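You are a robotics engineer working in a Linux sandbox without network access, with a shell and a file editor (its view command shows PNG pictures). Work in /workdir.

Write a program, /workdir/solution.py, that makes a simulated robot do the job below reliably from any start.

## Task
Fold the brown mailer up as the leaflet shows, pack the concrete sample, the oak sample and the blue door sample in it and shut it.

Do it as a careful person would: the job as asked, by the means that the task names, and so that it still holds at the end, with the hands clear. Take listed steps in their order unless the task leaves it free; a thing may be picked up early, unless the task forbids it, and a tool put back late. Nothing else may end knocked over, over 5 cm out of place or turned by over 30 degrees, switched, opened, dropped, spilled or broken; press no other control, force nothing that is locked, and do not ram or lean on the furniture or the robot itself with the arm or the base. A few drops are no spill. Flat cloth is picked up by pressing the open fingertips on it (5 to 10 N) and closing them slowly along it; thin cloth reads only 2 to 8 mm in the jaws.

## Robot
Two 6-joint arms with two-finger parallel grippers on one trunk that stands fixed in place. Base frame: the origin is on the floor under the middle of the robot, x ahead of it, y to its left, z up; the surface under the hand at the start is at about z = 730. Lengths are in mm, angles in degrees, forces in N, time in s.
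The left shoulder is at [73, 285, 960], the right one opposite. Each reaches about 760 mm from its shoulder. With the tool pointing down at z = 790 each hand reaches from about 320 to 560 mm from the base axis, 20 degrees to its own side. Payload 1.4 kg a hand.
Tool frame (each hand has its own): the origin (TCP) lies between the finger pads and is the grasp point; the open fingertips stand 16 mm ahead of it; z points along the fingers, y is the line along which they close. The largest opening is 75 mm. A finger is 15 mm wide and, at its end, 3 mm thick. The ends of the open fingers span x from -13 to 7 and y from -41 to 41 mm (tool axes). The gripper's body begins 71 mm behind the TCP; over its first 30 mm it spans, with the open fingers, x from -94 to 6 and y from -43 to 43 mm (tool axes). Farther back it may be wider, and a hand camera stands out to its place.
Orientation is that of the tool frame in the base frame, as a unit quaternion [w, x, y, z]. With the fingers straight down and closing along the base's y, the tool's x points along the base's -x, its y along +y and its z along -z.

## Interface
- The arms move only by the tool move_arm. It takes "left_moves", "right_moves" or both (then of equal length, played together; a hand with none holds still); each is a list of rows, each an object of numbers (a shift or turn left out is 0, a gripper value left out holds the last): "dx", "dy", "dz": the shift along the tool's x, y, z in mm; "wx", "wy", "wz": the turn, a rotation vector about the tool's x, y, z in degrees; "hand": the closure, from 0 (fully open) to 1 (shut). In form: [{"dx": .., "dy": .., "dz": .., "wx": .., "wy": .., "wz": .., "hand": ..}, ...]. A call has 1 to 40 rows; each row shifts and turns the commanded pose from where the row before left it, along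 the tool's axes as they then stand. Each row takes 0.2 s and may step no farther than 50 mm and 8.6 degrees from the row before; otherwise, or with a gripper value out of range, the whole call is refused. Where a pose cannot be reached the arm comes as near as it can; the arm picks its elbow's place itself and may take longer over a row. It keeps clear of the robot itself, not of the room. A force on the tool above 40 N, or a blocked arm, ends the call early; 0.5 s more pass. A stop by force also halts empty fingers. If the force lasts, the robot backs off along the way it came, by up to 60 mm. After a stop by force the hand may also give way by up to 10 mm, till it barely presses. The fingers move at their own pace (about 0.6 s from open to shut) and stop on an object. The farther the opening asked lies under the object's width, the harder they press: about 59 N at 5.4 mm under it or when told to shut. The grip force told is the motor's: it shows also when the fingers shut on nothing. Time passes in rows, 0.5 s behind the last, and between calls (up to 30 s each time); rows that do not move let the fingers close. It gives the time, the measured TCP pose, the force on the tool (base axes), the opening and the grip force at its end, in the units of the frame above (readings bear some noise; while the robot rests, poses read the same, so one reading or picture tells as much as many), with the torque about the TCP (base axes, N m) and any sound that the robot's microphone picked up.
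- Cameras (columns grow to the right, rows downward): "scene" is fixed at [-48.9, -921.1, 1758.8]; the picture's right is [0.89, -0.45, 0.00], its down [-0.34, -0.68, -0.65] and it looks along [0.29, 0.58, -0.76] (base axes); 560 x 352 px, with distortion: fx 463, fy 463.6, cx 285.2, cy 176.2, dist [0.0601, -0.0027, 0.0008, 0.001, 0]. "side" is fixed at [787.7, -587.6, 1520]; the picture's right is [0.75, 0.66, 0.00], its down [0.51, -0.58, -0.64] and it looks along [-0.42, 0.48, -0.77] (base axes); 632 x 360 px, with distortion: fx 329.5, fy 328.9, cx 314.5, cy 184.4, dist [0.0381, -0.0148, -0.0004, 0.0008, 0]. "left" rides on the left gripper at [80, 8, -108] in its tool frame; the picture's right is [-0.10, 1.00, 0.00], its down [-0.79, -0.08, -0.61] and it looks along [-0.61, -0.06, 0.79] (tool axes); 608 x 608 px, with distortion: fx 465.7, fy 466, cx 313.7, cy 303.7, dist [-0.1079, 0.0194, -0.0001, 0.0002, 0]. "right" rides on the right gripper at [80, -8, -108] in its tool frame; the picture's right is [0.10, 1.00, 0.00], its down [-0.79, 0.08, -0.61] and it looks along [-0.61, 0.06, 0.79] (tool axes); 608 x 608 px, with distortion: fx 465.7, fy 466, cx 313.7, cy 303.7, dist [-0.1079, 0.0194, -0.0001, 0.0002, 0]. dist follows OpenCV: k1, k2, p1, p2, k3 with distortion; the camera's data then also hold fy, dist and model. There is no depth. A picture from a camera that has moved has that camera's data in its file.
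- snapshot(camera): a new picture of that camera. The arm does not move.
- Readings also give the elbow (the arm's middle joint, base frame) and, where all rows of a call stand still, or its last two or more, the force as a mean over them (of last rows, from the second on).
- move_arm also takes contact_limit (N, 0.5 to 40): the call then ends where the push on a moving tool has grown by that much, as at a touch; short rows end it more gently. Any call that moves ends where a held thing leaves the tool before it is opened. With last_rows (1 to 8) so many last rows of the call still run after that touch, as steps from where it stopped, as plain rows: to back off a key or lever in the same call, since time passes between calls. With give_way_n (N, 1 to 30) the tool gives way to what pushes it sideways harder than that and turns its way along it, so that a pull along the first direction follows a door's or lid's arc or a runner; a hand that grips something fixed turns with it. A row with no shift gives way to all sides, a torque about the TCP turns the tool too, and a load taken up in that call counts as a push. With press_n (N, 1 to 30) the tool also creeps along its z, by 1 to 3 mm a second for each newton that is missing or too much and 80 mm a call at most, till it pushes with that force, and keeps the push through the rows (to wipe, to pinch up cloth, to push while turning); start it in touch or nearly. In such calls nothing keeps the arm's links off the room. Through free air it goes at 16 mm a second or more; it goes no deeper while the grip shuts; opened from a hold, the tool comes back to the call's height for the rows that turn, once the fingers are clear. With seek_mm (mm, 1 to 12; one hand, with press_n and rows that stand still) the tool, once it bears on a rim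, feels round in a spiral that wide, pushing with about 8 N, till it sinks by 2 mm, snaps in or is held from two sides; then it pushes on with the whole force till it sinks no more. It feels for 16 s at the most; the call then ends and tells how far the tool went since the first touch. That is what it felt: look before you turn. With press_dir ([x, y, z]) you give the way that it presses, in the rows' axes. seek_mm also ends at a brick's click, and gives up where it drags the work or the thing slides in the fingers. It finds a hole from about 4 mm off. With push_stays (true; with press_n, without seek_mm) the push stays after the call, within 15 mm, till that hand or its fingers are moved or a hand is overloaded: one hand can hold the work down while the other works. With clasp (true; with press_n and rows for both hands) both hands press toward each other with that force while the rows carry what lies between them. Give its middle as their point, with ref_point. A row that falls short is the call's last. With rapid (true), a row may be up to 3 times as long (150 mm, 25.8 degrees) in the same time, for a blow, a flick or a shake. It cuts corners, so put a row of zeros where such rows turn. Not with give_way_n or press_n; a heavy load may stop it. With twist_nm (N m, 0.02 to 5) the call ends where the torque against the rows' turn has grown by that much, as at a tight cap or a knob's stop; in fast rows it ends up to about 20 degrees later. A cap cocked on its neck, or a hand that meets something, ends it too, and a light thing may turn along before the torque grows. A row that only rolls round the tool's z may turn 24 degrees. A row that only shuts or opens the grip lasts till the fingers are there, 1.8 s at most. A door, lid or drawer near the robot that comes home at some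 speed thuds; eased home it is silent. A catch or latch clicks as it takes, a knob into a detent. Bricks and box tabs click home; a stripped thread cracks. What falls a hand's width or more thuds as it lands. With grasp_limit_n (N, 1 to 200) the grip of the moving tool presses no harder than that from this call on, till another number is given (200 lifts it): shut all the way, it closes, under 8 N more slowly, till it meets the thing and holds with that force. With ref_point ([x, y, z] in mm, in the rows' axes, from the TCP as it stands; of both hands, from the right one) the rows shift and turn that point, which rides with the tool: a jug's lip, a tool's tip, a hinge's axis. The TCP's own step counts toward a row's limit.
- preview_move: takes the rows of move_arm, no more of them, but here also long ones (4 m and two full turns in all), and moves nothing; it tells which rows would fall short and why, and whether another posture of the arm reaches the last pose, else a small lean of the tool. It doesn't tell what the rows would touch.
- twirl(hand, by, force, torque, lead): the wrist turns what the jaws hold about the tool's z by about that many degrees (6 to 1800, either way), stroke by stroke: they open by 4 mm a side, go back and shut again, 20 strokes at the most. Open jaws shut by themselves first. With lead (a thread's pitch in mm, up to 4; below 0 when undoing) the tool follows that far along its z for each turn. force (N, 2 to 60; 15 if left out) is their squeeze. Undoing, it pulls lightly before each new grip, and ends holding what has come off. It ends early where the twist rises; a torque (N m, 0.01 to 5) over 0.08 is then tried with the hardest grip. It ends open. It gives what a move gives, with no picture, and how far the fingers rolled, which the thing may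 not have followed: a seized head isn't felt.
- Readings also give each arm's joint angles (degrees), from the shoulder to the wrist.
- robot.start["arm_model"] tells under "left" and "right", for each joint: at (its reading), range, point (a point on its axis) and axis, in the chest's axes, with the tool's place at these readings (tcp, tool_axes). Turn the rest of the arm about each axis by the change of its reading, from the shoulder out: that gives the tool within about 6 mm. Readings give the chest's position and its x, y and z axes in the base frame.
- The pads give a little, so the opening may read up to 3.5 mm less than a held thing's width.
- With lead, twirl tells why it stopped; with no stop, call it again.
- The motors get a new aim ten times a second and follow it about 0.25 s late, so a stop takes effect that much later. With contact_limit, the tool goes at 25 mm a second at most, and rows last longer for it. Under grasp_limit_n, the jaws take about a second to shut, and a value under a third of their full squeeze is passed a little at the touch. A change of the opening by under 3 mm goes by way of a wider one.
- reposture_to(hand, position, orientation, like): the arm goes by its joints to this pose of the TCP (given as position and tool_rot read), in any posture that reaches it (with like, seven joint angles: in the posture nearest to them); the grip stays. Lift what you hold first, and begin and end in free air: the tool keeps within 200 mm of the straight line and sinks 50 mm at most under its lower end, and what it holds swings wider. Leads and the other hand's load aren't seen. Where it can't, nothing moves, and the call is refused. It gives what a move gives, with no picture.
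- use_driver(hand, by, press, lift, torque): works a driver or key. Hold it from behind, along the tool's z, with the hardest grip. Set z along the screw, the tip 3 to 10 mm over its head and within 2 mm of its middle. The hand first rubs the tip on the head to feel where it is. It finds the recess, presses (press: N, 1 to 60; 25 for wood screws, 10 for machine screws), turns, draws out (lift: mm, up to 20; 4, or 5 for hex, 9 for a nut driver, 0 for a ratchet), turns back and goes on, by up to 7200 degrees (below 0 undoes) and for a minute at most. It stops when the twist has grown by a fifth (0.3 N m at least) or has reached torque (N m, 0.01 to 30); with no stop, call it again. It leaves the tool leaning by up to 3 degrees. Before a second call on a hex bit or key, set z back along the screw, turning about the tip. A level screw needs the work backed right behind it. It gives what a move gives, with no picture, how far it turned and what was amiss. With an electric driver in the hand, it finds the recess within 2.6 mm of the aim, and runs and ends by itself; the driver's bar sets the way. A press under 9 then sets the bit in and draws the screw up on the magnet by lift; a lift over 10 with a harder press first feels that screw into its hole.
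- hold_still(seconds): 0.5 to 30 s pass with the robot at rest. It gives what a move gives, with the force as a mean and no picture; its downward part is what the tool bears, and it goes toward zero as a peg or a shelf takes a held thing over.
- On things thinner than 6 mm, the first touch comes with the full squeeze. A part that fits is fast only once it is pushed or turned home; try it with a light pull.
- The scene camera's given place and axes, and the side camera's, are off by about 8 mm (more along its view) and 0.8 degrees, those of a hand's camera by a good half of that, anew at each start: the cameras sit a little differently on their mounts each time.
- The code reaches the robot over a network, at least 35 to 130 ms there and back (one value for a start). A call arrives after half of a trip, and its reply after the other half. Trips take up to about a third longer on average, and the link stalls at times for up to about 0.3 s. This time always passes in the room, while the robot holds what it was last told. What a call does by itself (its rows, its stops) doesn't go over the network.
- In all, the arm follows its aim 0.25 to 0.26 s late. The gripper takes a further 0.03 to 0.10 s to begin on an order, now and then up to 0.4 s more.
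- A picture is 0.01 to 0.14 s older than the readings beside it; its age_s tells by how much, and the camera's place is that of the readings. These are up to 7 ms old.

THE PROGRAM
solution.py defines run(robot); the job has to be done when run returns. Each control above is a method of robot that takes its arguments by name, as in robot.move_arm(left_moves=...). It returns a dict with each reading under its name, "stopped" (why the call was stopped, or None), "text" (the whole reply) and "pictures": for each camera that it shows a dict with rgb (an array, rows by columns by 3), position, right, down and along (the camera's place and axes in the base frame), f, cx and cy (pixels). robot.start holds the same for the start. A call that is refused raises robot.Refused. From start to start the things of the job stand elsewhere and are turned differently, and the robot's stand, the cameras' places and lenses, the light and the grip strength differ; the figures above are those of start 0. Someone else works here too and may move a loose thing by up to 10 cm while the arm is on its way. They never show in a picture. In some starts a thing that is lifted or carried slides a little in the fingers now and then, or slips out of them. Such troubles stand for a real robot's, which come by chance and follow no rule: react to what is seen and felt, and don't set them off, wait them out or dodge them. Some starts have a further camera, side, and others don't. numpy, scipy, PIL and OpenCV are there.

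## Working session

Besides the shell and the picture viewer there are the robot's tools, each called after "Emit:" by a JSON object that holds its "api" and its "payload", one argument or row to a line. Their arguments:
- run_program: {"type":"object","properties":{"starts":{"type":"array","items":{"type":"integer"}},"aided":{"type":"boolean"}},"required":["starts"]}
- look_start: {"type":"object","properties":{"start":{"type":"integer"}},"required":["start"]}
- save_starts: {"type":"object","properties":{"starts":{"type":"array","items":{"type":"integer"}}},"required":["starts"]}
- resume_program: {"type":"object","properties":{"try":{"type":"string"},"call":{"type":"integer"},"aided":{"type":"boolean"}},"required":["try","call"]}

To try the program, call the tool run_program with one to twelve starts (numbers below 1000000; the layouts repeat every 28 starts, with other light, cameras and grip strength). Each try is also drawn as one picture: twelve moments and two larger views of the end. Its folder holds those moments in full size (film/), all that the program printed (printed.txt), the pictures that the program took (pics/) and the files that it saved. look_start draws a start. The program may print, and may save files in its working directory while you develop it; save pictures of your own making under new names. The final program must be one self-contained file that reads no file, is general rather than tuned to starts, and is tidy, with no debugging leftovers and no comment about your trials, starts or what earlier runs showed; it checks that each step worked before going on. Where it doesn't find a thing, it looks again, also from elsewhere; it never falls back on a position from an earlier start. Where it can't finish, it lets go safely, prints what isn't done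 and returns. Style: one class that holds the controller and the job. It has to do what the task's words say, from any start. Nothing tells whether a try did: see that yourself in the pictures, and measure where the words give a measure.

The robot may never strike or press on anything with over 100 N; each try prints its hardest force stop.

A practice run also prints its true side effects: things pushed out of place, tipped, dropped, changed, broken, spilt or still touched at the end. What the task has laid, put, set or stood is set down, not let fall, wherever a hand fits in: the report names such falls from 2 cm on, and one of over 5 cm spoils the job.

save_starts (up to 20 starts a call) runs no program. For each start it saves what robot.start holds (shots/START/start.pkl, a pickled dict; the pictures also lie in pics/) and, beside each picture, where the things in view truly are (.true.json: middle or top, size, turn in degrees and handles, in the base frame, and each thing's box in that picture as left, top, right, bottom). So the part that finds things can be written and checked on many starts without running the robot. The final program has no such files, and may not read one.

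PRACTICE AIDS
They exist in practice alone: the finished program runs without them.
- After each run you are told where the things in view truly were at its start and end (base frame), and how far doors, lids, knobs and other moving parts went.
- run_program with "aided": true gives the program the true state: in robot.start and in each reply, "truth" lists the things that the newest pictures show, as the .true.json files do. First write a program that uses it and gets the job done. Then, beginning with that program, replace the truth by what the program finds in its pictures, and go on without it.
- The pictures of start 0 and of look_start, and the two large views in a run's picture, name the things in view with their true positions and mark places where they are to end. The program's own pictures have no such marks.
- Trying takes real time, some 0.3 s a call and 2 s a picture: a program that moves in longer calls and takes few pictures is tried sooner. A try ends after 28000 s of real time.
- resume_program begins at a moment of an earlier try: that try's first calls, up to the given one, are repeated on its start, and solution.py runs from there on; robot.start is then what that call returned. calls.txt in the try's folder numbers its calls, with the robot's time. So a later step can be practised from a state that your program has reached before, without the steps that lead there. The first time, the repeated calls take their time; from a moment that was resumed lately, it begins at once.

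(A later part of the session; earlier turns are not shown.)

Emit:
{"api": "run_program", "payload": {
  "starts": [272,200,201,202,203,204,205,206,207,208,209,210]
}}

```text
start 272: the program ran to its end; ended at 1379 s after 764 calls; force stops 0; side effects: none; picture: runs/096_start272/film.png
truly, at the start (base frame, mm): brown mailer middle [250.0, -352.0, 731.0], turned 139.0 degrees; concrete sample middle [272.0, 1.0, 738.0], turned -116.0 degrees; brown mailer inside top [248.0, -355.0, 733.0], turned 139.0 degrees; oak sample middle [385.0, -34.0, 738.0], turned -144.0 degrees; blue door sample middle [409.0, -147.0, 738.0], turned 61.0 degrees; spout bush middle [407.0, 124.0, 747.0], turned -135.0 degrees; brown mailer left outer wall middle [357.0, -443.0, 731.0], turned to 0.0 degrees (shut 90.0, open 0.0); brown mailer back wall middle [187.0, -427.0, 731.0], turned to -0.0 degrees (shut 90.0, open 0.0); brown mailer left back ear middle [285.0, -508.0, 731.0], turned to 0.0 degrees (shut 90.0, open 0.0); spout trim ring middle [456.0, 74.0, 736.0], turned -135.0 degrees; brown mailer left wall top middle [387.0, -469.0, 731.0], turned to 0.0 degrees (shut 90.0, open 0.0); brown mailer right front ear middle [216.0, -196.0, 731.0], turned to -0.0 degrees (shut 90.0, open 0.0); brown mailer left front ear middle [410.0, -362.0, 731.0], turned to -0.0 degrees (shut 90.0, open 0.0); brown mailer front wall middle [314.0, -278.0, 731.0], turned to 0.0 degrees (shut 90.0, open 0.0); soap nozzle middle [511.0, 0.0, 742.0], turned 35.0 degrees; brown mailer left inner wall middle [417.0, -495.0, 731.0], turned to 0.0 degrees (shut 90.0, open 0.0)
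truly, at the end (base frame, mm): brown mailer middle [364.0, -63.0, 731.0], turned -104.0 degrees; concrete sample middle [376.0, -3.0, 741.0], turned 71.0 degrees; brown mailer inside top [368.0, -64.0, 733.0], turned -104.0 degrees; oak sample middle [347.0, -121.0, 741.0], turned 81.0 degrees; blue door sample middle [358.0, -61.0, 741.0], turned 76.0 degrees; brown mailer left wall top middle [389.0, 34.0, 805.0], turned to 81.9 degrees (shut 90.0, open 0.0); brown mailer right wall top middle [339.0, -160.0, 805.0], turned to 82.5 degrees (shut 90.0, open 0.0); brown mailer left front ear middle [354.0, 44.0, 769.0], turned to 89.5 degrees (shut 90.0, open 0.0); brown mailer left lid wing middle [388.0, 27.0, 775.0], turned to 89.2 degrees (shut 90.0, open 0.0); brown mailer left outer wall middle [390.0, 38.0, 768.0], turned to 89.7 degrees (shut 90.0, open 0.0); brown mailer left inner wall middle [388.0, 31.0, 769.0], turned to 97.5 degrees (shut 90.0, open 0.0); brown mailer right lid wing middle [342.0, -151.0, 775.0], turned to 90.9 degrees (shut 90.0, open 0.0); brown mailer right outer wall middle [338.0, -163.0, 768.0], turned to 89.7 degrees (shut 90.0, open 0.0); brown mailer right front ear middle [304.0, -150.0, 769.0], turned to 89.5 degrees (shut 90.0, open 0.0); spout bush middle [407.0, 124.0, 747.0], turned -135.0 degrees; brown mailer right inner wall middle [340.0, -156.0, 769.0], turned to 96.9 degrees (shut 90.0, open 0.0)
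truly, parts that move: brown mailer left outer wall turns from 90 (shut) to 0 (open) degrees: 0 at the start, -0.1 to 90.3 on the way, 89.7 at the end; brown mailer back wall turns from 90 (shut) to 0 (open) degrees: -0 at the start, -0 to 91.1 on the way, 91 at the end; brown mailer left back ear turns from 90 (shut) to 0 (open) degrees: 0 at the start, -1.1 to 151.8 on the way, 89.6 at the end; brown mailer left wall top turns from 90 (shut) to 0 (open) degrees: 0 at the start, 0 to 93 on the way, 81.9 at the end; brown mailer right front ear turns from 90 (shut) to 0 (open) degrees: -0 at the start, -19 to 148.5 on the way, 89.5 at the end; brown mailer left front ear turns from 90 (shut) to 0 (open) degrees: -0 at the start, -19 to 147.8 on the way, 89.5 at the end; brown mailer front wall turns from 90 (shut) to 0 (open) degrees: 0 at the start, -0.1 to 143.6 on the way, 85.7 at the end; brown mailer left inner wall turns from 90 (shut) to 0 (open) degrees: 0 at the start, 0 to 112 on the way, 97.5 at the end
While I tried to move the samples out of the blank's way: the fingers missed the blue sample
The finger slipped off a flap's edge.
The mailer is folded, packed and shut.

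start 200: the program ran to its end; ended at 1052 s after 607 calls; force stops 0; side effects: none; picture: runs/096_start200/film.png
truly, at the start (base frame, mm): brown mailer middle [307.0, -159.0, 731.0], turned -109.0 degrees; concrete sample middle [397.0, 180.0, 738.0], turned 155.0 degrees; brown mailer inside top [311.0, -161.0, 733.0], turned -109.0 degrees; oak sample middle [273.0, 120.0, 738.0], turned 178.0 degrees; blue door sample middle [256.0, 253.0, 738.0], turned -64.0 degrees; brown mailer left front ear middle [256.0, -7.0, 731.0], turned to -0.0 degrees (shut 90.0, open 0.0); brown mailer front wall middle [214.0, -128.0, 731.0], turned to 0.0 degrees (shut 90.0, open 0.0); brown mailer left outer wall middle [352.0, -27.0, 731.0], turned to 0.0 degrees (shut 90.0, open 0.0); brown mailer left wall top middle [365.0, 11.0, 731.0], turned to 0.0 degrees (shut 90.0, open 0.0); brown mailer left inner wall middle [377.0, 48.0, 731.0], turned to 0.0 degrees (shut 90.0, open 0.0); brown mailer left back ear middle [439.0, -70.0, 731.0], turned to 0.0 degrees (shut 90.0, open 0.0); brown mailer back wall middle [400.0, -191.0, 731.0], turned to -0.0 degrees (shut 90.0, open 0.0); spout bush middle [250.0, 375.0, 747.0], turned -90.0 degrees; brown mailer right front ear middle [174.0, -249.0, 731.0], turned to -0.0 degrees (shut 90.0, open 0.0); spout trim ring middle [320.0, 375.0, 736.0], turned -90.0 degrees; soap nozzle middle [411.0, 361.0, 742.0], turned 80.0 degrees
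truly, at the end (base frame, mm): brown mailer middle [388.0, -39.0, 731.0], turned -90.0 degrees; concrete sample middle [386.0, -99.0, 741.0], turned 94.0 degrees; brown mailer inside top [392.0, -39.0, 733.0], turned -90.0 degrees; oak sample middle [383.0, 21.0, 741.0], turned -95.0 degrees; blue door sample middle [383.0, -39.0, 741.0], turned -90.0 degrees; brown mailer left wall top middle [388.0, 61.0, 805.0], turned to 82.7 degrees (shut 90.0, open 0.0); brown mailer left front ear middle [352.0, 61.0, 768.0], turned to 89.5 degrees (shut 90.0, open 0.0); brown mailer left lid wing middle [389.0, 54.0, 775.0], turned to 89.2 degrees (shut 90.0, open 0.0); brown mailer right wall top middle [388.0, -139.0, 805.0], turned to 85.3 degrees (shut 90.0, open 0.0); brown mailer left outer wall middle [388.0, 65.0, 768.0], turned to 89.7 degrees (shut 90.0, open 0.0); brown mailer left inner wall middle [388.0, 58.0, 769.0], turned to 96.7 degrees (shut 90.0, open 0.0); brown mailer lid middle [388.0, -39.0, 802.0], turned to 91.2 degrees (shut 90.0, open 0.0); brown mailer left back ear middle [421.0, 61.0, 766.0], turned to 89.6 degrees (shut 90.0, open 0.0); brown mailer right front ear middle [352.0, -139.0, 768.0], turned to 89.5 degrees (shut 90.0, open 0.0); brown mailer front wall middle [324.0, -39.0, 768.0], turned to 86.4 degrees (shut 90.0, open 0.0); brown mailer tuck flap middle [329.0, -39.0, 767.0], turned to 88.4 degrees (shut 90.0, open 0.0)
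truly, parts that move: brown mailer left front ear turns from 90 (shut) to 0 (open) degrees: -0 at the start, -27.9 to 149.6 on the way, 89.5 at the end; brown mailer front wall turns from 90 (shut) to 0 (open) degrees: 0 at the start, -0.1 to 147.2 on the way, 86.4 at the end; brown mailer left outer wall turns from 90 (shut) to 0 (open) degrees: 0 at the start, -0.2 to 90.3 on the way, 89.7 at the end; brown mailer left wall top turns from 90 (shut) to 0 (open) degrees: 0 at the start, -0.9 to 98.3 on the way, 82.7 at the end; brown mailer left inner wall turns from 90 (shut) to 0 (open) degrees: 0 at the start, 0 to 111.8 on the way, 96.7 at the end; brown mailer left back ear turns from 90 (shut) to 0 (open) degrees: 0 at the start, -3.4 to 153.4 on the way, 89.6 at the end; brown mailer back wall turns from 90 (shut) to 0 (open) degrees: -0 at the start, -0 to 91.1 on the way, 91 at the end; brown mailer right front ear turns from 90 (shut) to 0 (open) degrees: -0 at the start, -27.9 to 150.4 on the way, 89.5 at the end
The mailer is folded, packed and shut.

start 201: the program ran to its end; ended at 1281 s after 743 calls; force stops 1, the hardest at 40 N; side effects: none; picture: runs/096_start201/film.png
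truly, at the start (base frame, mm): brown mailer middle [262.0, -132.0, 731.0], turned -101.0 degrees; concrete sample middle [279.0, 171.0, 738.0], turned -28.0 degrees; brown mailer inside top [266.0, -132.0, 733.0], turned -101.0 degrees; oak sample middle [193.0, 134.0, 738.0], turned -168.0 degrees; blue door sample middle [443.0, 108.0, 738.0], turned -116.0 degrees; brown mailer left inner wall middle [302.0, 84.0, 731.0], turned to 0.0 degrees (shut 90.0, open 0.0); brown mailer left wall top middle [295.0, 45.0, 731.0], turned to 0.0 degrees (shut 90.0, open 0.0); brown mailer left outer wall middle [287.0, 6.0, 731.0], turned to 0.0 degrees (shut 90.0, open 0.0); brown mailer back wall middle [358.0, -150.0, 731.0], turned to -0.0 degrees (shut 90.0, open 0.0); brown mailer left front ear middle [190.0, 11.0, 731.0], turned to -0.0 degrees (shut 90.0, open 0.0); brown mailer left back ear middle [380.0, -24.0, 731.0], turned to 0.0 degrees (shut 90.0, open 0.0); soap nozzle middle [361.0, 361.0, 742.0], turned 80.0 degrees; brown mailer right back ear middle [333.0, -275.0, 731.0], turned to 0.0 degrees (shut 90.0, open 0.0); spout trim ring middle [270.0, 375.0, 736.0], turned -90.0 degrees; brown mailer right outer wall middle [236.0, -269.0, 731.0], turned to 0.0 degrees (shut 90.0, open 0.0); brown mailer front wall middle [166.0, -114.0, 731.0], turned to 0.0 degrees (shut 90.0, open 0.0)
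truly, at the end (base frame, mm): brown mailer middle [389.0, -37.0, 731.0], turned -89.0 degrees; concrete sample middle [390.0, -96.0, 741.0], turned -85.0 degrees; brown mailer inside top [393.0, -37.0, 733.0], turned -89.0 degrees; oak sample middle [386.0, 26.0, 741.0], turned -95.0 degrees; blue door sample middle [385.0, -37.0, 741.0], turned -90.0 degrees; brown mailer left wall top middle [388.0, 63.0, 805.0], turned to 82.0 degrees (shut 90.0, open 0.0); brown mailer left front ear middle [351.0, 62.0, 768.0], turned to 89.5 degrees (shut 90.0, open 0.0); brown mailer left lid wing middle [389.0, 55.0, 775.0], turned to 89.2 degrees (shut 90.0, open 0.0); brown mailer left outer wall middle [387.0, 66.0, 768.0], turned to 89.7 degrees (shut 90.0, open 0.0); brown mailer left inner wall middle [388.0, 59.0, 769.0], turned to 97.4 degrees (shut 90.0, open 0.0); brown mailer right wall top middle [391.0, -138.0, 805.0], turned to 83.8 degrees (shut 90.0, open 0.0); brown mailer lid middle [390.0, -37.0, 802.0], turned to 91.2 degrees (shut 90.0, open 0.0); brown mailer left back ear middle [421.0, 63.0, 766.0], turned to 89.6 degrees (shut 90.0, open 0.0); brown mailer front wall middle [325.0, -38.0, 768.0], turned to 86.1 degrees (shut 90.0, open 0.0); brown mailer tuck flap middle [330.0, -38.0, 767.0], turned to 88.4 degrees (shut 90.0, open 0.0); brown mailer right front ear middle [355.0, -138.0, 768.0], turned to 89.5 degrees (shut 90.0, open 0.0)
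truly, parts that move: brown mailer left inner wall turns from 90 (shut) to 0 (open) degrees: 0 at the start, 0 to 111 on the way, 97.4 at the end; brown mailer left wall top turns from 90 (shut) to 0 (open) degrees: 0 at the start, -0.9 to 97.7 on the way, 82 at the end; brown mailer left outer wall turns from 90 (shut) to 0 (open) degrees: 0 at the start, -0.1 to 90.3 on the way, 89.7 at the end; brown mailer back wall turns from 90 (shut) to 0 (open) degrees: -0 at the start, -0 to 91.1 on the way, 91 at the end; brown mailer left front ear turns from 90 (shut) to 0 (open) degrees: -0 at the start, -27.9 to 147.3 on the way, 89.5 at the end; brown mailer left back ear turns from 90 (shut) to 0 (open) degrees: 0 at the start, -3.4 to 155 on the way, 89.6 at the end; brown mailer right back ear turns from 90 (shut) to 0 (open) degrees: 0 at the start, -1.2 to 154.7 on the way, 89.6 at the end; brown mailer right outer wall turns from 90 (shut) to 0 (open) degrees: 0 at the start, -0.1 to 90.4 on the way, 89.7 at the end
While I tried to move the samples out of the blank's way: stopped in row 10 (left hand): the held thing left the tool; the commanded pose is now the measured one
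While I tried to move the samples out of the blank's way: stopped in row 11 (left hand): the held thing left the tool; the commanded pose is now the measured one
While I tried to move the samples out of the blank's way: a pose was out of reach
While I tried to move the samples out of the blank's way: a pose was out of reach
While I tried to move the mailer: stopped in row 14 (left hand): the force on the tool passed its limit at 40 N (the readings are from after the stop); the commanded pose is now the measured one
The mailer is folded, packed and shut.

start 202: the program ran to its end; ended at 1014 s after 594 calls; force stops 0; side effects: none; picture: runs/096_start202/film.png
truly, at the start (base frame, mm): brown mailer middle [425.0, -40.0, 731.0], turned -154.0 degrees; concrete sample middle [386.0, 170.0, 738.0], turned -98.0 degrees; brown mailer inside top [426.0, -44.0, 733.0], turned -154.0 degrees; oak sample middle [492.0, 190.0, 738.0], turned -113.0 degrees; blue door sample middle [433.0, 324.0, 738.0], turned -47.0 degrees; brown mailer right outer wall middle [299.0, -102.0, 731.0], turned to -0.0 degrees (shut 90.0, open 0.0); brown mailer right wall top middle [263.0, -119.0, 731.0], turned to 0.0 degrees (shut 90.0, open 0.0); brown mailer right front ear middle [267.0, -9.0, 731.0], turned to -0.0 degrees (shut 90.0, open 0.0); brown mailer right back ear middle [352.0, -183.0, 731.0], turned to 0.0 degrees (shut 90.0, open 0.0); brown mailer right inner wall middle [228.0, -136.0, 731.0], turned to 0.0 degrees (shut 90.0, open 0.0); brown mailer front wall middle [382.0, 48.0, 731.0], turned to 0.0 degrees (shut 90.0, open 0.0); brown mailer back wall middle [468.0, -128.0, 731.0], turned to -0.0 degrees (shut 90.0, open 0.0);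 brown mailer left front ear middle [497.0, 103.0, 731.0], turned to -0.0 degrees (shut 90.0, open 0.0); soap nozzle middle [411.0, 411.0, 742.0], turned 80.0 degrees; brown mailer right lid wing middle [403.0, -267.0, 731.0], turned to 0.0 degrees (shut 90.0, open 0.0); spout trim ring middle [320.0, 425.0, 736.0], turned -90.0 degrees
truly, at the end (base frame, mm): brown mailer middle [389.0, -39.0, 731.0], turned -91.0 degrees; concrete sample middle [387.0, -98.0, 741.0], turned -87.0 degrees; brown mailer inside top [393.0, -39.0, 733.0], turned -91.0 degrees; oak sample middle [386.0, 23.0, 741.0], turned -94.0 degrees; blue door sample middle [385.0, -38.0, 741.0], turned -92.0 degrees; brown mailer left wall top middle [390.0, 61.0, 805.0], turned to 82.9 degrees (shut 90.0, open 0.0); brown mailer left front ear middle [354.0, 62.0, 768.0], turned to 89.5 degrees (shut 90.0, open 0.0); brown mailer left lid wing middle [391.0, 53.0, 775.0], turned to 89.6 degrees (shut 90.0, open 0.0); brown mailer left outer wall middle [390.0, 65.0, 768.0], turned to 89.7 degrees (shut 90.0, open 0.0); brown mailer left inner wall middle [390.0, 58.0, 769.0], turned to 96.5 degrees (shut 90.0, open 0.0); brown mailer right wall top middle [388.0, -139.0, 805.0], turned to 82.9 degrees (shut 90.0, open 0.0); brown mailer lid middle [389.0, -39.0, 802.0], turned to 91.2 degrees (shut 90.0, open 0.0); brown mailer left back ear middle [423.0, 61.0, 766.0], turned to 89.6 degrees (shut 90.0, open 0.0); brown mailer front wall middle [325.0, -38.0, 768.0], turned to 86.4 degrees (shut 90.0, open 0.0); brown mailer tuck flap middle [330.0, -38.0, 767.0], turned to 88.4 degrees (shut 90.0, open 0.0); brown mailer right front ear middle [352.0, -139.0, 768.0], turned to 89.5 degrees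 (shut 90.0, open 0.0)
truly, parts that move: brown mailer right outer wall turns from 90 (shut) to 0 (open) degrees: -0 at the start, -0.1 to 90.3 on the way, 89.7 at the end; brown mailer right wall top turns from 90 (shut) to 0 (open) degrees: 0 at the start, -0.1 to 97.4 on the way, 82.9 at the end; brown mailer right front ear turns from 90 (shut) to 0 (open) degrees: -0 at the start, -22.3 to 149.7 on the way, 89.5 at the end; brown mailer right back ear turns from 90 (shut) to 0 (open) degrees: 0 at the start, -1.2 to 154 on the way, 89.6 at the end; brown mailer right inner wall turns from 90 (shut) to 0 (open) degrees: 0 at the start, -0.1 to 111.6 on the way, 96.5 at the end; brown mailer front wall turns from 90 (shut) to 0 (open) degrees: 0 at the start, 0 to 144.7 on the way, 86.4 at the end; brown mailer back wall turns from 90 (shut) to 0 (open) degrees: -0 at the start, -0.1 to 91.1 on the way, 91 at the end; brown mailer left front ear turns from 90 (shut) to 0 (open) degrees: -0 at the start, -22.3 to 148.8 on the way, 89.5 at the end
The mailer is folded, packed and shut.

start 203: the program ran to its end; ended at 1132 s after 640 calls; force stops 0; side effects: none; picture: runs/096_start203/film.png
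truly, at the start (base frame, mm): brown mailer middle [437.0, -193.0, 731.0], turned -83.0 degrees; concrete sample middle [428.0, 236.0, 738.0], turned 26.0 degrees; brown mailer inside top [441.0, -193.0, 733.0], turned -83.0 degrees; oak sample middle [634.0, 52.0, 738.0], turned 16.0 degrees; blue door sample middle [624.0, 214.0, 738.0], turned -116.0 degrees; brown mailer front wall middle [340.0, -205.0, 731.0], turned to 0.0 degrees (shut 90.0, open 0.0); brown mailer left front ear middle [326.0, -79.0, 731.0], turned to -0.0 degrees (shut 90.0, open 0.0); brown mailer left outer wall middle [420.0, -54.0, 731.0], turned to 0.0 degrees (shut 90.0, open 0.0); brown mailer left inner wall middle [410.0, 24.0, 731.0], turned to 0.0 degrees (shut 90.0, open 0.0); brown mailer right front ear middle [357.0, -332.0, 731.0], turned to -0.0 degrees (shut 90.0, open 0.0); brown mailer left wall top middle [415.0, -15.0, 731.0], turned to 0.0 degrees (shut 90.0, open 0.0); brown mailer right outer wall middle [454.0, -332.0, 731.0], turned to -0.0 degrees (shut 90.0, open 0.0); brown mailer back wall middle [535.0, -181.0, 731.0], turned to -0.0 degrees (shut 90.0, open 0.0); brown mailer left back ear middle [517.0, -55.0, 731.0], turned to 0.0 degrees (shut 90.0, open 0.0); spout bush middle [400.0, 375.0, 747.0], turned -90.0 degrees; brown mailer right wall top middle [459.0, -372.0, 731.0], turned to 0.0 degrees (shut 90.0, open 0.0)
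truly, at the end (base frame, mm): brown mailer middle [393.0, -43.0, 731.0], turned -90.0 degrees; brown mailer inside top [397.0, -43.0, 733.0], turned -90.0 degrees; oak sample middle [395.0, 17.0, 741.0], turned 86.0 degrees; blue door sample middle [392.0, -44.0, 741.0], turned -89.0 degrees; brown mailer left wall top middle [392.0, 57.0, 805.0], turned to 82.6 degrees (shut 90.0, open 0.0); brown mailer right wall top middle [394.0, -144.0, 805.0], turned to 84.0 degrees (shut 90.0, open 0.0); brown mailer left front ear middle [356.0, 56.0, 768.0], turned to 89.5 degrees (shut 90.0, open 0.0); brown mailer left lid wing middle [394.0, 48.0, 775.0], turned to 90.2 degrees (shut 90.0, open 0.0); brown mailer left outer wall middle [392.0, 60.0, 768.0], turned to 89.7 degrees (shut 90.0, open 0.0); brown mailer left inner wall middle [392.0, 53.0, 769.0], turned to 96.8 degrees (shut 90.0, open 0.0); brown mailer right front ear middle [358.0, -144.0, 768.0], turned to 89.5 degrees (shut 90.0, open 0.0); brown mailer lid middle [393.0, -43.0, 802.0], turned to 91.2 degrees (shut 90.0, open 0.0); brown mailer left back ear middle [426.0, 57.0, 766.0], turned to 89.6 degrees (shut 90.0, open 0.0); brown mailer right outer wall middle [394.0, -147.0, 768.0], turned to 89.7 degrees (shut 90.0, open 0.0); brown mailer right lid wing middle [395.0, -135.0, 775.0], turned to 91.1 degrees (shut 90.0, open 0.0); brown mailer right inner wall middle [394.0, -140.0, 769.0], turned to 95.4 degrees (shut 90.0, open 0.0)
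truly, parts that move: brown mailer front wall turns from 90 (shut) to 0 (open) degrees: 0 at the start, -0.1 to 146.1 on the way, 86.5 at the end; brown mailer left front ear turns from 90 (shut) to 0 (open) degrees: -0 at the start, -26.3 to 145.3 on the way, 89.5 at the end; brown mailer left outer wall turns from 90 (shut) to 0 (open) degrees: 0 at the start, -0.1 to 90.3 on the way, 89.7 at the end; brown mailer left inner wall turns from 90 (shut) to 0 (open) degrees: 0 at the start, -0.1 to 112.1 on the way, 96.8 at the end; brown mailer right front ear turns from 90 (shut) to 0 (open) degrees: -0 at the start, -26.3 to 150.2 on the way, 89.5 at the end; brown mailer left wall top turns from 90 (shut) to 0 (open) degrees: 0 at the start, -0.8 to 98.5 on the way, 82.6 at the end; brown mailer right outer wall turns from 90 (shut) to 0 (open) degrees: -0 at the start, -1.3 to 90.4 on the way, 89.7 at the end; brown mailer back wall turns from 90 (shut) to 0 (open) degrees: -0 at the start, -0.1 to 91.1 on the way, 91 at the end
The mailer is folded, packed and shut.

start 204: the program ran to its end; ended at 1065 s after 610 calls; force stops 0; side effects: none; picture: runs/096_start204/film.png
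truly, at the start (base frame, mm): brown mailer middle [473.0, -187.0, 731.0], turned -122.0 degrees; concrete sample middle [351.0, 5.0, 738.0], turned 77.0 degrees; brown mailer inside top [476.0, -189.0, 733.0], turned -122.0 degrees; oak sample middle [605.0, 169.0, 738.0], turned -105.0 degrees; blue door sample middle [443.0, 97.0, 738.0], turned 97.0 degrees; brown mailer front wall middle [390.0, -136.0, 731.0], turned to 0.0 degrees (shut 90.0, open 0.0); brown mailer right front ear middle [324.0, -245.0, 731.0], turned to -0.0 degrees (shut 90.0, open 0.0); brown mailer right outer wall middle [400.0, -306.0, 731.0], turned to -0.0 degrees (shut 90.0, open 0.0); brown mailer right wall top middle [379.0, -340.0, 731.0], turned to 0.0 degrees (shut 90.0, open 0.0); brown mailer left front ear middle [457.0, -27.0, 731.0], turned to -0.0 degrees (shut 90.0, open 0.0); brown mailer back wall middle [557.0, -238.0, 731.0], turned to -0.0 degrees (shut 90.0, open 0.0); brown mailer right back ear middle [489.0, -346.0, 731.0], turned to 0.0 degrees (shut 90.0, open 0.0); brown mailer right inner wall middle [358.0, -373.0, 731.0], turned to 0.0 degrees (shut 90.0, open 0.0); brown mailer left outer wall middle [546.0, -67.0, 731.0], turned to 0.0 degrees (shut 90.0, open 0.0); spout bush middle [350.0, 325.0, 747.0], turned -90.0 degrees; brown mailer left wall top middle [567.0, -33.0, 731.0], turned to 0.0 degrees (shut 90.0, open 0.0)
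truly, at the end (base frame, mm): brown mailer middle [388.0, -42.0, 731.0], turned -91.0 degrees; concrete sample middle [380.0, -101.0, 741.0], turned 93.0 degrees; brown mailer inside top [392.0, -42.0, 733.0], turned -91.0 degrees; oak sample middle [384.0, 17.0, 741.0], turned -95.0 degrees; blue door sample middle [381.0, -42.0, 741.0], turned 89.0 degrees; brown mailer left wall top middle [389.0, 58.0, 805.0], turned to 82.2 degrees (shut 90.0, open 0.0); brown mailer left front ear middle [353.0, 59.0, 768.0], turned to 89.5 degrees (shut 90.0, open 0.0); brown mailer right wall top middle [387.0, -142.0, 805.0], turned to 85.2 degrees (shut 90.0, open 0.0); brown mailer left lid wing middle [390.0, 50.0, 775.0], turned to 89.4 degrees (shut 90.0, open 0.0); brown mailer left outer wall middle [389.0, 61.0, 768.0], turned to 89.7 degrees (shut 90.0, open 0.0); brown mailer left inner wall middle [389.0, 54.0, 769.0], turned to 97.2 degrees (shut 90.0, open 0.0); brown mailer lid middle [388.0, -42.0, 802.0], turned to 91.2 degrees (shut 90.0, open 0.0); brown mailer left back ear middle [422.0, 58.0, 766.0], turned to 89.6 degrees (shut 90.0, open 0.0); brown mailer right front ear middle [351.0, -142.0, 768.0], turned to 89.5 degrees (shut 90.0, open 0.0); brown mailer front wall middle [324.0, -41.0, 768.0], turned to 86.6 degrees (shut 90.0, open 0.0); brown mailer tuck flap middle [329.0, -41.0, 767.0], turned to 88.4 degrees (shut 90.0, open 0.0)
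truly, parts that move: brown mailer front wall turns from 90 (shut) to 0 (open) degrees: 0 at the start, 0 to 147.2 on the way, 86.6 at the end; brown mailer right front ear turns from 90 (shut) to 0 (open) degrees: -0 at the start, -27.9 to 153 on the way, 89.5 at the end; brown mailer right outer wall turns from 90 (shut) to 0 (open) degrees: -0 at the start, -0.9 to 90.3 on the way, 89.6 at the end; brown mailer right wall top turns from 90 (shut) to 0 (open) degrees: 0 at the start, -0.1 to 98.8 on the way, 85.2 at the end; brown mailer left front ear turns from 90 (shut) to 0 (open) degrees: -0 at the start, -27.9 to 150.1 on the way, 89.5 at the end; brown mailer back wall turns from 90 (shut) to 0 (open) degrees: -0 at the start, -0.1 to 91.1 on the way, 91 at the end; brown mailer right back ear turns from 90 (shut) to 0 (open) degrees: 0 at the start, -1.2 to 151.5 on the way, 89.6 at the end; brown mailer right inner wall turns from 90 (shut) to 0 (open) degrees: 0 at the start, -0.1 to 111.3 on the way, 94.2 at the end
While I tried to move the samples out of the blank's way: stopped in row 9 (left hand): the held thing left the tool; the commanded pose is now the measured one
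The mailer is folded, packed and shut.

start 205: the program ran to its end; ended at 1106 s after 632 calls; force stops 1, the hardest at 40 N; side effects: none; picture: runs/096_start205/film.png
truly, at the start (base frame, mm): brown mailer middle [453.0, -313.0, 731.0], turned -128.0 degrees; concrete sample middle [411.0, 184.0, 738.0], turned -113.0 degrees; brown mailer inside top [456.0, -316.0, 733.0], turned -128.0 degrees; oak sample middle [325.0, 15.0, 738.0], turned -16.0 degrees; blue door sample middle [622.0, 63.0, 738.0], turned -163.0 degrees; brown mailer front wall middle [376.0, -253.0, 731.0], turned to 0.0 degrees (shut 90.0, open 0.0); brown mailer right front ear middle [298.0, -354.0, 731.0], turned to -0.0 degrees (shut 90.0, open 0.0); spout bush middle [300.0, 325.0, 747.0], turned -90.0 degrees; brown mailer left front ear middle [456.0, -153.0, 731.0], turned to -0.0 degrees (shut 90.0, open 0.0); brown mailer right outer wall middle [366.0, -423.0, 731.0], turned to 0.0 degrees (shut 90.0, open 0.0); spout trim ring middle [370.0, 325.0, 736.0], turned -90.0 degrees; brown mailer right wall top middle [342.0, -455.0, 731.0], turned to 0.0 degrees (shut 90.0, open 0.0); soap nozzle middle [461.0, 311.0, 742.0], turned 80.0 degrees; brown mailer left outer wall middle [540.0, -203.0, 731.0], turned to 0.0 degrees (shut 90.0, open 0.0); brown mailer right inner wall middle [317.0, -485.0, 731.0], turned to 0.0 degrees (shut 90.0, open 0.0); brown mailer back wall middle [530.0, -374.0, 731.0], turned to -0.0 degrees (shut 90.0, open 0.0)
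truly, at the end (base frame, mm): brown mailer middle [393.0, -40.0, 731.0], turned -91.0 degrees; concrete sample middle [386.0, -100.0, 741.0], turned -89.0 degrees; brown mailer inside top [397.0, -40.0, 733.0], turned -91.0 degrees; oak sample middle [391.0, 20.0, 741.0], turned 85.0 degrees; blue door sample middle [387.0, -40.0, 741.0], turned -92.0 degrees; brown mailer left wall top middle [395.0, 60.0, 805.0], turned to 82.8 degrees (shut 90.0, open 0.0); brown mailer left front ear middle [359.0, 61.0, 768.0], turned to 89.5 degrees (shut 90.0, open 0.0); brown mailer left lid wing middle [396.0, 52.0, 775.0], turned to 89.2 degrees (shut 90.0, open 0.0); brown mailer left outer wall middle [395.0, 64.0, 768.0], turned to 89.7 degrees (shut 90.0, open 0.0); brown mailer left inner wall middle [395.0, 57.0, 769.0], turned to 96.6 degrees (shut 90.0, open 0.0); brown mailer right wall top middle [392.0, -140.0, 805.0], turned to 88.2 degrees (shut 90.0, open 0.0); brown mailer lid middle [394.0, -40.0, 802.0], turned to 91.2 degrees (shut 90.0, open 0.0); brown mailer left back ear middle [428.0, 60.0, 766.0], turned to 89.6 degrees (shut 90.0, open 0.0); brown mailer front wall middle [329.0, -39.0, 768.0], turned to 86.3 degrees (shut 90.0, open 0.0); brown mailer right front ear middle [356.0, -139.0, 768.0], turned to 89.5 degrees (shut 90.0, open 0.0); brown mailer tuck flap middle [334.0, -39.0, 767.0], turned to 88.4 degrees (shut 90.0, open 0.0)
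truly, parts that move: brown mailer front wall turns from 90 (shut) to 0 (open) degrees: 0 at the start, 0 to 147.1 on the way, 86.3 at the end; brown mailer right front ear turns from 90 (shut) to 0 (open) degrees: -0 at the start, -27.9 to 152.8 on the way, 89.5 at the end; brown mailer left front ear turns from 90 (shut) to 0 (open) degrees: -0 at the start, -27.9 to 149.7 on the way, 89.5 at the end; brown mailer right outer wall turns from 90 (shut) to 0 (open) degrees: 0 at the start, -0.1 to 90.3 on the way, 89.6 at the end; brown mailer right wall top turns from 90 (shut) to 0 (open) degrees: 0 at the start, -0.1 to 98.9 on the way, 88.2 at the end; brown mailer left outer wall turns from 90 (shut) to 0 (open) degrees: 0 at the start, -0.1 to 90.4 on the way, 89.7 at the end; brown mailer right inner wall turns from 90 (shut) to 0 (open) degrees: 0 at the start, -0.1 to 111.5 on the way, 91.2 at the end; brown mailer back wall turns from 90 (shut) to 0 (open) degrees: -0 at the start, -0 to 91.1 on the way, 91 at the end
While I tried to move the mailer: stopped in row 28 (right hand): the force on the tool passed its limit at 40 N (the readings are from after the stop); the commanded pose is now the measured one
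The mailer is folded, packed and shut.

start 206: the program ran to its end; ended at 1102 s after 615 calls; force stops 0; side effects: none; picture: runs/096_start206/film.png
truly, at the start (base frame, mm): brown mailer middle [410.0, -211.0, 731.0], turned -44.0 degrees; concrete sample middle [250.0, 109.0, 738.0], turned -169.0 degrees; brown mailer inside top [413.0, -208.0, 733.0], turned -44.0 degrees; oak sample middle [262.0, 218.0, 738.0], turned 168.0 degrees; blue door sample middle [432.0, 133.0, 738.0], turned -149.0 degrees; brown mailer left lid wing middle [459.0, 12.0, 731.0], turned to 0.0 degrees (shut 90.0, open 0.0); brown mailer left front ear middle [251.0, -192.0, 731.0], turned to -0.0 degrees (shut 90.0, open 0.0); soap nozzle middle [411.0, 361.0, 742.0], turned 80.0 degrees; brown mailer left outer wall middle [309.0, -114.0, 731.0], turned to 0.0 degrees (shut 90.0, open 0.0); brown mailer left wall top middle [281.0, -86.0, 731.0], turned to 0.0 degrees (shut 90.0, open 0.0); spout trim ring middle [320.0, 375.0, 736.0], turned -90.0 degrees; swivel spout middle [459.0, 437.0, 842.0], turned 50.0 degrees; brown mailer left back ear middle [385.0, -53.0, 731.0], turned to 0.0 degrees (shut 90.0, open 0.0); brown mailer left inner wall middle [253.0, -59.0, 731.0], turned to 0.0 degrees (shut 90.0, open 0.0); spout bush middle [250.0, 375.0, 747.0], turned -90.0 degrees; brown mailer front wall middle [342.0, -281.0, 731.0], turned to 0.0 degrees (shut 90.0, open 0.0)
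truly, at the end (base frame, mm): brown mailer middle [391.0, -40.0, 731.0], turned -92.0 degrees; concrete sample middle [380.0, -99.0, 741.0], turned -91.0 degrees; brown mailer inside top [395.0, -40.0, 733.0], turned -92.0 degrees; oak sample middle [397.0, 22.0, 741.0], turned -97.0 degrees; blue door sample middle [387.0, -39.0, 741.0], turned -92.0 degrees; brown mailer left wall top middle [394.0, 60.0, 805.0], turned to 81.7 degrees (shut 90.0, open 0.0); brown mailer left front ear middle [359.0, 61.0, 768.0], turned to 89.5 degrees (shut 90.0, open 0.0); brown mailer left lid wing middle [395.0, 52.0, 775.0], turned to 89.5 degrees (shut 90.0, open 0.0); brown mailer right wall top middle [388.0, -140.0, 805.0], turned to 84.3 degrees (shut 90.0, open 0.0); brown mailer left outer wall middle [394.0, 63.0, 768.0], turned to 89.7 degrees (shut 90.0, open 0.0); brown mailer left inner wall middle [394.0, 56.0, 770.0], turned to 97.7 degrees (shut 90.0, open 0.0); brown mailer lid middle [392.0, -40.0, 802.0], turned to 91.2 degrees (shut 90.0, open 0.0); brown mailer left back ear middle [427.0, 59.0, 766.0], turned to 89.6 degrees (shut 90.0, open 0.0); brown mailer right front ear middle [353.0, -139.0, 768.0], turned to 89.5 degrees (shut 90.0, open 0.0); brown mailer front wall middle [328.0, -38.0, 768.0], turned to 86.7 degrees (shut 90.0, open 0.0); brown mailer tuck flap middle [332.0, -38.0, 767.0], turned to 88.4 degrees (shut 90.0, open 0.0)
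truly, parts that move: brown mailer left lid wing turns from 90 (shut) to 0 (open) degrees: 0 at the start, -0.1 to 169 on the way, 89.5 at the end; brown mailer left front ear turns from 90 (shut) to 0 (open) degrees: -0 at the start, -27.9 to 148 on the way, 89.5 at the end; brown mailer left outer wall turns from 90 (shut) to 0 (open) degrees: 0 at the start, -0.1 to 90.4 on the way, 89.7 at the end; brown mailer left wall top turns from 90 (shut) to 0 (open) degrees: 0 at the start, -0.9 to 98.4 on the way, 81.7 at the end; brown mailer left back ear turns from 90 (shut) to 0 (open) degrees: 0 at the start, -3.6 to 156.2 on the way, 89.6 at the end; brown mailer left inner wall turns from 90 (shut) to 0 (open) degrees: 0 at the start, 0 to 111.2 on the way, 97.7 at the end; brown mailer front wall turns from 90 (shut) to 0 (open) degrees: 0 at the start, 0 to 147 on the way, 86.7 at the end; brown mailer right front ear turns from 90 (shut) to 0 (open) degrees: -0 at the start, -27.9 to 149.8 on the way, 89.5 at the end
The mailer is folded, packed and shut.

start 207: the program ran to its end; ended at 1251 s after 714 calls; force stops 2, the hardest at 40 N; side effects: none; picture: runs/096_start207/film.png
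truly, at the start (base frame, mm): brown mailer middle [477.0, -145.0, 731.0], turned -116.0 degrees; concrete sample middle [398.0, 241.0, 738.0], turned -155.0 degrees; brown mailer inside top [480.0, -147.0, 733.0], turned -116.0 degrees; oak sample middle [566.0, 195.0, 738.0], turned 126.0 degrees; blue door sample middle [710.0, 123.0, 738.0], turned -139.0 degrees; soap pump flange middle [370.0, 425.0, 760.0], turned -90.0 degrees; soap pump middle [440.0, 425.0, 778.0], turned -90.0 degrees; brown mailer front wall middle [389.0, -101.0, 731.0], turned to 0.0 degrees (shut 90.0, open 0.0); brown mailer right front ear middle [334.0, -216.0, 731.0], turned to -0.0 degrees (shut 90.0, open 0.0); swivel spout middle [559.0, 387.0, 842.0], turned 50.0 degrees; spout bush middle [350.0, 325.0, 747.0], turned -90.0 degrees; brown mailer left front ear middle [447.0, 12.0, 731.0], turned to -0.0 degrees (shut 90.0, open 0.0); brown mailer right outer wall middle [415.0, -270.0, 731.0], turned to 0.0 degrees (shut 90.0, open 0.0); brown mailer right wall top middle [397.0, -306.0, 731.0], turned to 0.0 degrees (shut 90.0, open 0.0); spout trim ring middle [420.0, 325.0, 736.0], turned -90.0 degrees; brown mailer left outer wall middle [539.0, -20.0, 731.0], turned to 0.0 degrees (shut 90.0, open 0.0)
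truly, at the end (base frame, mm): brown mailer middle [399.0, -46.0, 731.0], turned -91.0 degrees; brown mailer inside top [403.0, -47.0, 733.0], turned -91.0 degrees; oak sample middle [400.0, 14.0, 741.0], turned 86.0 degrees; blue door sample middle [388.0, -49.0, 741.0], turned -93.0 degrees; brown mailer left wall top middle [401.0, 54.0, 805.0], turned to 81.6 degrees (shut 90.0, open 0.0); brown mailer left front ear middle [366.0, 55.0, 768.0], turned to 89.5 degrees (shut 90.0, open 0.0); brown mailer right wall top middle [396.0, -147.0, 805.0], turned to 87.2 degrees (shut 90.0, open 0.0); brown mailer left lid wing middle [402.0, 45.0, 775.0], turned to 91.5 degrees (shut 90.0, open 0.0); brown mailer left outer wall middle [401.0, 57.0, 768.0], turned to 89.7 degrees (shut 90.0, open 0.0); brown mailer left inner wall middle [401.0, 50.0, 770.0], turned to 97.8 degrees (shut 90.0, open 0.0); brown mailer lid middle [399.0, -46.0, 802.0], turned to 91.2 degrees (shut 90.0, open 0.0); brown mailer left back ear middle [435.0, 53.0, 766.0], turned to 89.6 degrees (shut 90.0, open 0.0); brown mailer right front ear middle [361.0, -146.0, 768.0], turned to 89.5 degrees (shut 90.0, open 0.0); brown mailer front wall middle [335.0, -45.0, 768.0], turned to 86.9 degrees (shut 90.0, open 0.0); brown mailer tuck flap middle [340.0, -45.0, 767.0], turned to 88.4 degrees (shut 90.0, open 0.0); brown mailer right outer wall middle [396.0, -150.0, 768.0], turned to 89.6 degrees (shut 90.0, open 0.0)
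truly, parts that move: brown mailer front wall turns from 90 (shut) to 0 (open) degrees: 0 at the start, 0 to 146.2 on the way, 86.9 at the end; brown mailer right front ear turns from 90 (shut) to 0 (open) degrees: -0 at the start, -26.7 to 150.7 on the way, 89.5 at the end; brown mailer left front ear turns from 90 (shut) to 0 (open) degrees: -0 at the start, -26.7 to 154.5 on the way, 89.5 at the end; brown mailer right outer wall turns from 90 (shut) to 0 (open) degrees: 0 at the start, -0.7 to 90.3 on the way, 89.6 at the end; brown mailer right wall top turns from 90 (shut) to 0 (open) degrees: 0 at the start, -0.1 to 97.8 on the way, 87.2 at the end; brown mailer left outer wall turns from 90 (shut) to 0 (open) degrees: 0 at the start, -0.5 to 90.3 on the way, 89.7 at the end; brown mailer right inner wall turns from 90 (shut) to 0 (open) degrees: 0 at the start, 0 to 111.8 on the way, 92.3 at the end; brown mailer right back ear turns from 90 (shut) to 0 (open) degrees: 0 at the start, -1.3 to 153.1 on the way, 89.6 at the end
While I tried to move the samples out of the blank's way: the fingers missed the oak sample
While I tried to move the mailer: stopped in row 7 (right hand): the force on the tool passed its limit at 40 N (the readings are from after the stop); the commanded pose is now the measured one
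While I tried to move the mailer: stopped in row 33 (right hand): the force on the tool passed its limit at 40 N (the readings are from after the stop); the commanded pose is now the measured one
While I tried to pack the samples: the sample rests on something
The mailer is folded, packed and shut.

start 208: the program ran to its end; ended at 1135 s after 646 calls; force stops 1, the hardest at 40 N; side effects: none; picture: runs/096_start208/film.png
truly, at the start (base frame, mm): brown mailer middle [335.0, -283.0, 731.0], turned -57.0 degrees; concrete sample middle [533.0, 77.0, 738.0], turned 79.0 degrees; brown mailer inside top [338.0, -281.0, 733.0], turned -57.0 degrees; oak sample middle [390.0, 101.0, 738.0], turned 144.0 degrees; blue door sample middle [282.0, 113.0, 738.0], turned 60.0 degrees; brown mailer back wall middle [417.0, -229.0, 731.0], turned to -0.0 degrees (shut 90.0, open 0.0); brown mailer left back ear middle [347.0, -123.0, 731.0], turned to 0.0 degrees (shut 90.0, open 0.0); brown mailer left outer wall middle [259.0, -165.0, 731.0], turned to 0.0 degrees (shut 90.0, open 0.0); brown mailer front wall middle [253.0, -336.0, 731.0], turned to 0.0 degrees (shut 90.0, open 0.0); brown mailer lid middle [498.0, -177.0, 731.0], turned to -0.0 degrees (shut 90.0, open 0.0); brown mailer left wall top middle [237.0, -132.0, 731.0], turned to 0.0 degrees (shut 90.0, open 0.0); brown mailer right back ear middle [486.0, -337.0, 731.0], turned to 0.0 degrees (shut 90.0, open 0.0); brown mailer left lid wing middle [433.0, -77.0, 731.0], turned to 0.0 degrees (shut 90.0, open 0.0); brown mailer left front ear middle [184.0, -228.0, 731.0], turned to -0.0 degrees (shut 90.0, open 0.0); brown mailer right outer wall middle [411.0, -400.0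, 731.0], turned to 0.0 degrees (shut 90.0, open 0.0); brown mailer left inner wall middle [216.0, -99.0, 731.0], turned to 0.0 degrees (shut 90.0, open 0.0)
truly, at the end (base frame, mm): brown mailer middle [389.0, -41.0, 731.0], turned -90.0 degrees; concrete sample middle [386.0, -96.0, 741.0], turned 89.0 degrees; brown mailer inside top [393.0, -41.0, 733.0], turned -90.0 degrees; oak sample middle [384.0, 13.0, 741.0], turned 86.0 degrees; blue door sample middle [387.0, -43.0, 741.0], turned 88.0 degrees; brown mailer left wall top middle [389.0, 59.0, 805.0], turned to 82.4 degrees (shut 90.0, open 0.0); brown mailer left front ear middle [353.0, 59.0, 768.0], turned to 89.5 degrees (shut 90.0, open 0.0); brown mailer right wall top middle [390.0, -141.0, 805.0], turned to 83.2 degrees (shut 90.0, open 0.0); brown mailer left lid wing middle [390.0, 51.0, 775.0], turned to 89.2 degrees (shut 90.0, open 0.0); brown mailer left outer wall middle [389.0, 63.0, 768.0], turned to 89.7 degrees (shut 90.0, open 0.0); brown mailer left inner wall middle [389.0, 55.0, 769.0], turned to 97.0 degrees (shut 90.0, open 0.0); brown mailer lid middle [389.0, -41.0, 802.0], turned to 91.2 degrees (shut 90.0, open 0.0); brown mailer left back ear middle [422.0, 59.0, 766.0], turned to 89.6 degrees (shut 90.0, open 0.0); brown mailer right front ear middle [353.0, -141.0, 768.0], turned to 89.5 degrees (shut 90.0, open 0.0); brown mailer front wall middle [325.0, -41.0, 768.0], turned to 86.1 degrees (shut 90.0, open 0.0); brown mailer tuck flap middle [330.0, -41.0, 767.0], turned to 88.4 degrees (shut 90.0, open 0.0)
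truly, parts that move: brown mailer back wall turns from 90 (shut) to 0 (open) degrees: -0 at the start, -0.1 to 91.1 on the way, 91 at the end; brown mailer left back ear turns from 90 (shut) to 0 (open) degrees: 0 at the start, -3.6 to 156.1 on the way, 89.6 at the end; brown mailer left outer wall turns from 90 (shut) to 0 (open) degrees: 0 at the start, -0.1 to 90.4 on the way, 89.7 at the end; brown mailer front wall turns from 90 (shut) to 0 (open) degrees: 0 at the start, 0 to 146.4 on the way, 86.1 at the end; brown mailer lid turns from 90 (shut) to 0 (open) degrees: -0 at the start, -20.8 to 91.2 on the way, 91.2 at the end; brown mailer left wall top turns from 90 (shut) to 0 (open) degrees: 0 at the start, -0.8 to 96.5 on the way, 82.4 at the end; brown mailer right back ear turns from 90 (shut) to 0 (open) degrees: 0 at the start, -1.3 to 155.2 on the way, 89.6 at the end; brown mailer left lid wing turns from 90 (shut) to 0 (open) degrees: 0 at the start, -0.1 to 170.6 on the way, 89.2 at the end
While I tried to move the mailer: stopped in row 25 (right hand): the force on the tool passed its limit at 40 N (the readings are from after the stop); the commanded pose is now the measured one
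The mailer is folded, packed and shut.

start 209: the program ran to its end; ended at 1212 s after 697 calls; force stops 1, the hardest at 40 N; side effects: none; picture: runs/096_start209/film.png
truly, at the start (base frame, mm): brown mailer middle [429.0, -192.0, 731.0], turned -70.0 degrees; concrete sample middle [605.0, 153.0, 738.0], turned -66.0 degrees; brown mailer inside top [433.0, -190.0, 733.0], turned -70.0 degrees; oak sample middle [341.0, 138.0, 738.0], turned 105.0 degrees; blue door sample middle [496.0, 288.0, 738.0], turned 1.0 degrees; brown mailer left inner wall middle [355.0, 15.0, 731.0], turned to 0.0 degrees (shut 90.0, open 0.0); brown mailer left wall top middle [368.0, -22.0, 731.0], turned to 0.0 degrees (shut 90.0, open 0.0); brown mailer left front ear middle [295.0, -104.0, 731.0], turned to -0.0 degrees (shut 90.0, open 0.0); brown mailer left outer wall middle [382.0, -60.0, 731.0], turned to 0.0 degrees (shut 90.0, open 0.0); brown mailer left back ear middle [477.0, -39.0, 731.0], turned to 0.0 degrees (shut 90.0, open 0.0); brown mailer front wall middle [337.0, -225.0, 731.0], turned to 0.0 degrees (shut 90.0, open 0.0); spout trim ring middle [370.0, 375.0, 736.0], turned -90.0 degrees; soap nozzle middle [461.0, 361.0, 742.0], turned 80.0 degrees; brown mailer left lid wing middle [572.0, -13.0, 731.0], turned to 0.0 degrees (shut 90.0, open 0.0); swivel spout middle [509.0, 437.0, 842.0], turned 50.0 degrees; brown mailer back wall middle [522.0, -158.0, 731.0], turned to -0.0 degrees (shut 90.0, open 0.0)
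truly, at the end (base frame, mm): brown mailer middle [388.0, -40.0, 731.0], turned -91.0 degrees; concrete sample middle [384.0, -101.0, 741.0], turned -87.0 degrees; brown mailer inside top [392.0, -41.0, 733.0], turned -91.0 degrees; oak sample middle [390.0, 22.0, 741.0], turned 82.0 degrees; blue door sample middle [380.0, -41.0, 741.0], turned -91.0 degrees; brown mailer left wall top middle [390.0, 60.0, 805.0], turned to 83.5 degrees (shut 90.0, open 0.0); brown mailer left front ear middle [354.0, 60.0, 768.0], turned to 89.5 degrees (shut 90.0, open 0.0); brown mailer left lid wing middle [391.0, 52.0, 775.0], turned to 89.2 degrees (shut 90.0, open 0.0); brown mailer left outer wall middle [390.0, 63.0, 768.0], turned to 89.7 degrees (shut 90.0, open 0.0); brown mailer left inner wall middle [390.0, 56.0, 769.0], turned to 95.9 degrees (shut 90.0, open 0.0); brown mailer right wall top middle [385.0, -141.0, 805.0], turned to 84.0 degrees (shut 90.0, open 0.0); brown mailer lid middle [388.0, -40.0, 802.0], turned to 91.2 degrees (shut 90.0, open 0.0); brown mailer left back ear middle [423.0, 59.0, 766.0], turned to 89.6 degrees (shut 90.0, open 0.0); brown mailer front wall middle [324.0, -39.0, 768.0], turned to 86.5 degrees (shut 90.0, open 0.0); brown mailer right front ear middle [349.0, -140.0, 768.0], turned to 89.5 degrees (shut 90.0, open 0.0); brown mailer tuck flap middle [329.0, -39.0, 767.0], turned to 88.4 degrees (shut 90.0, open 0.0)
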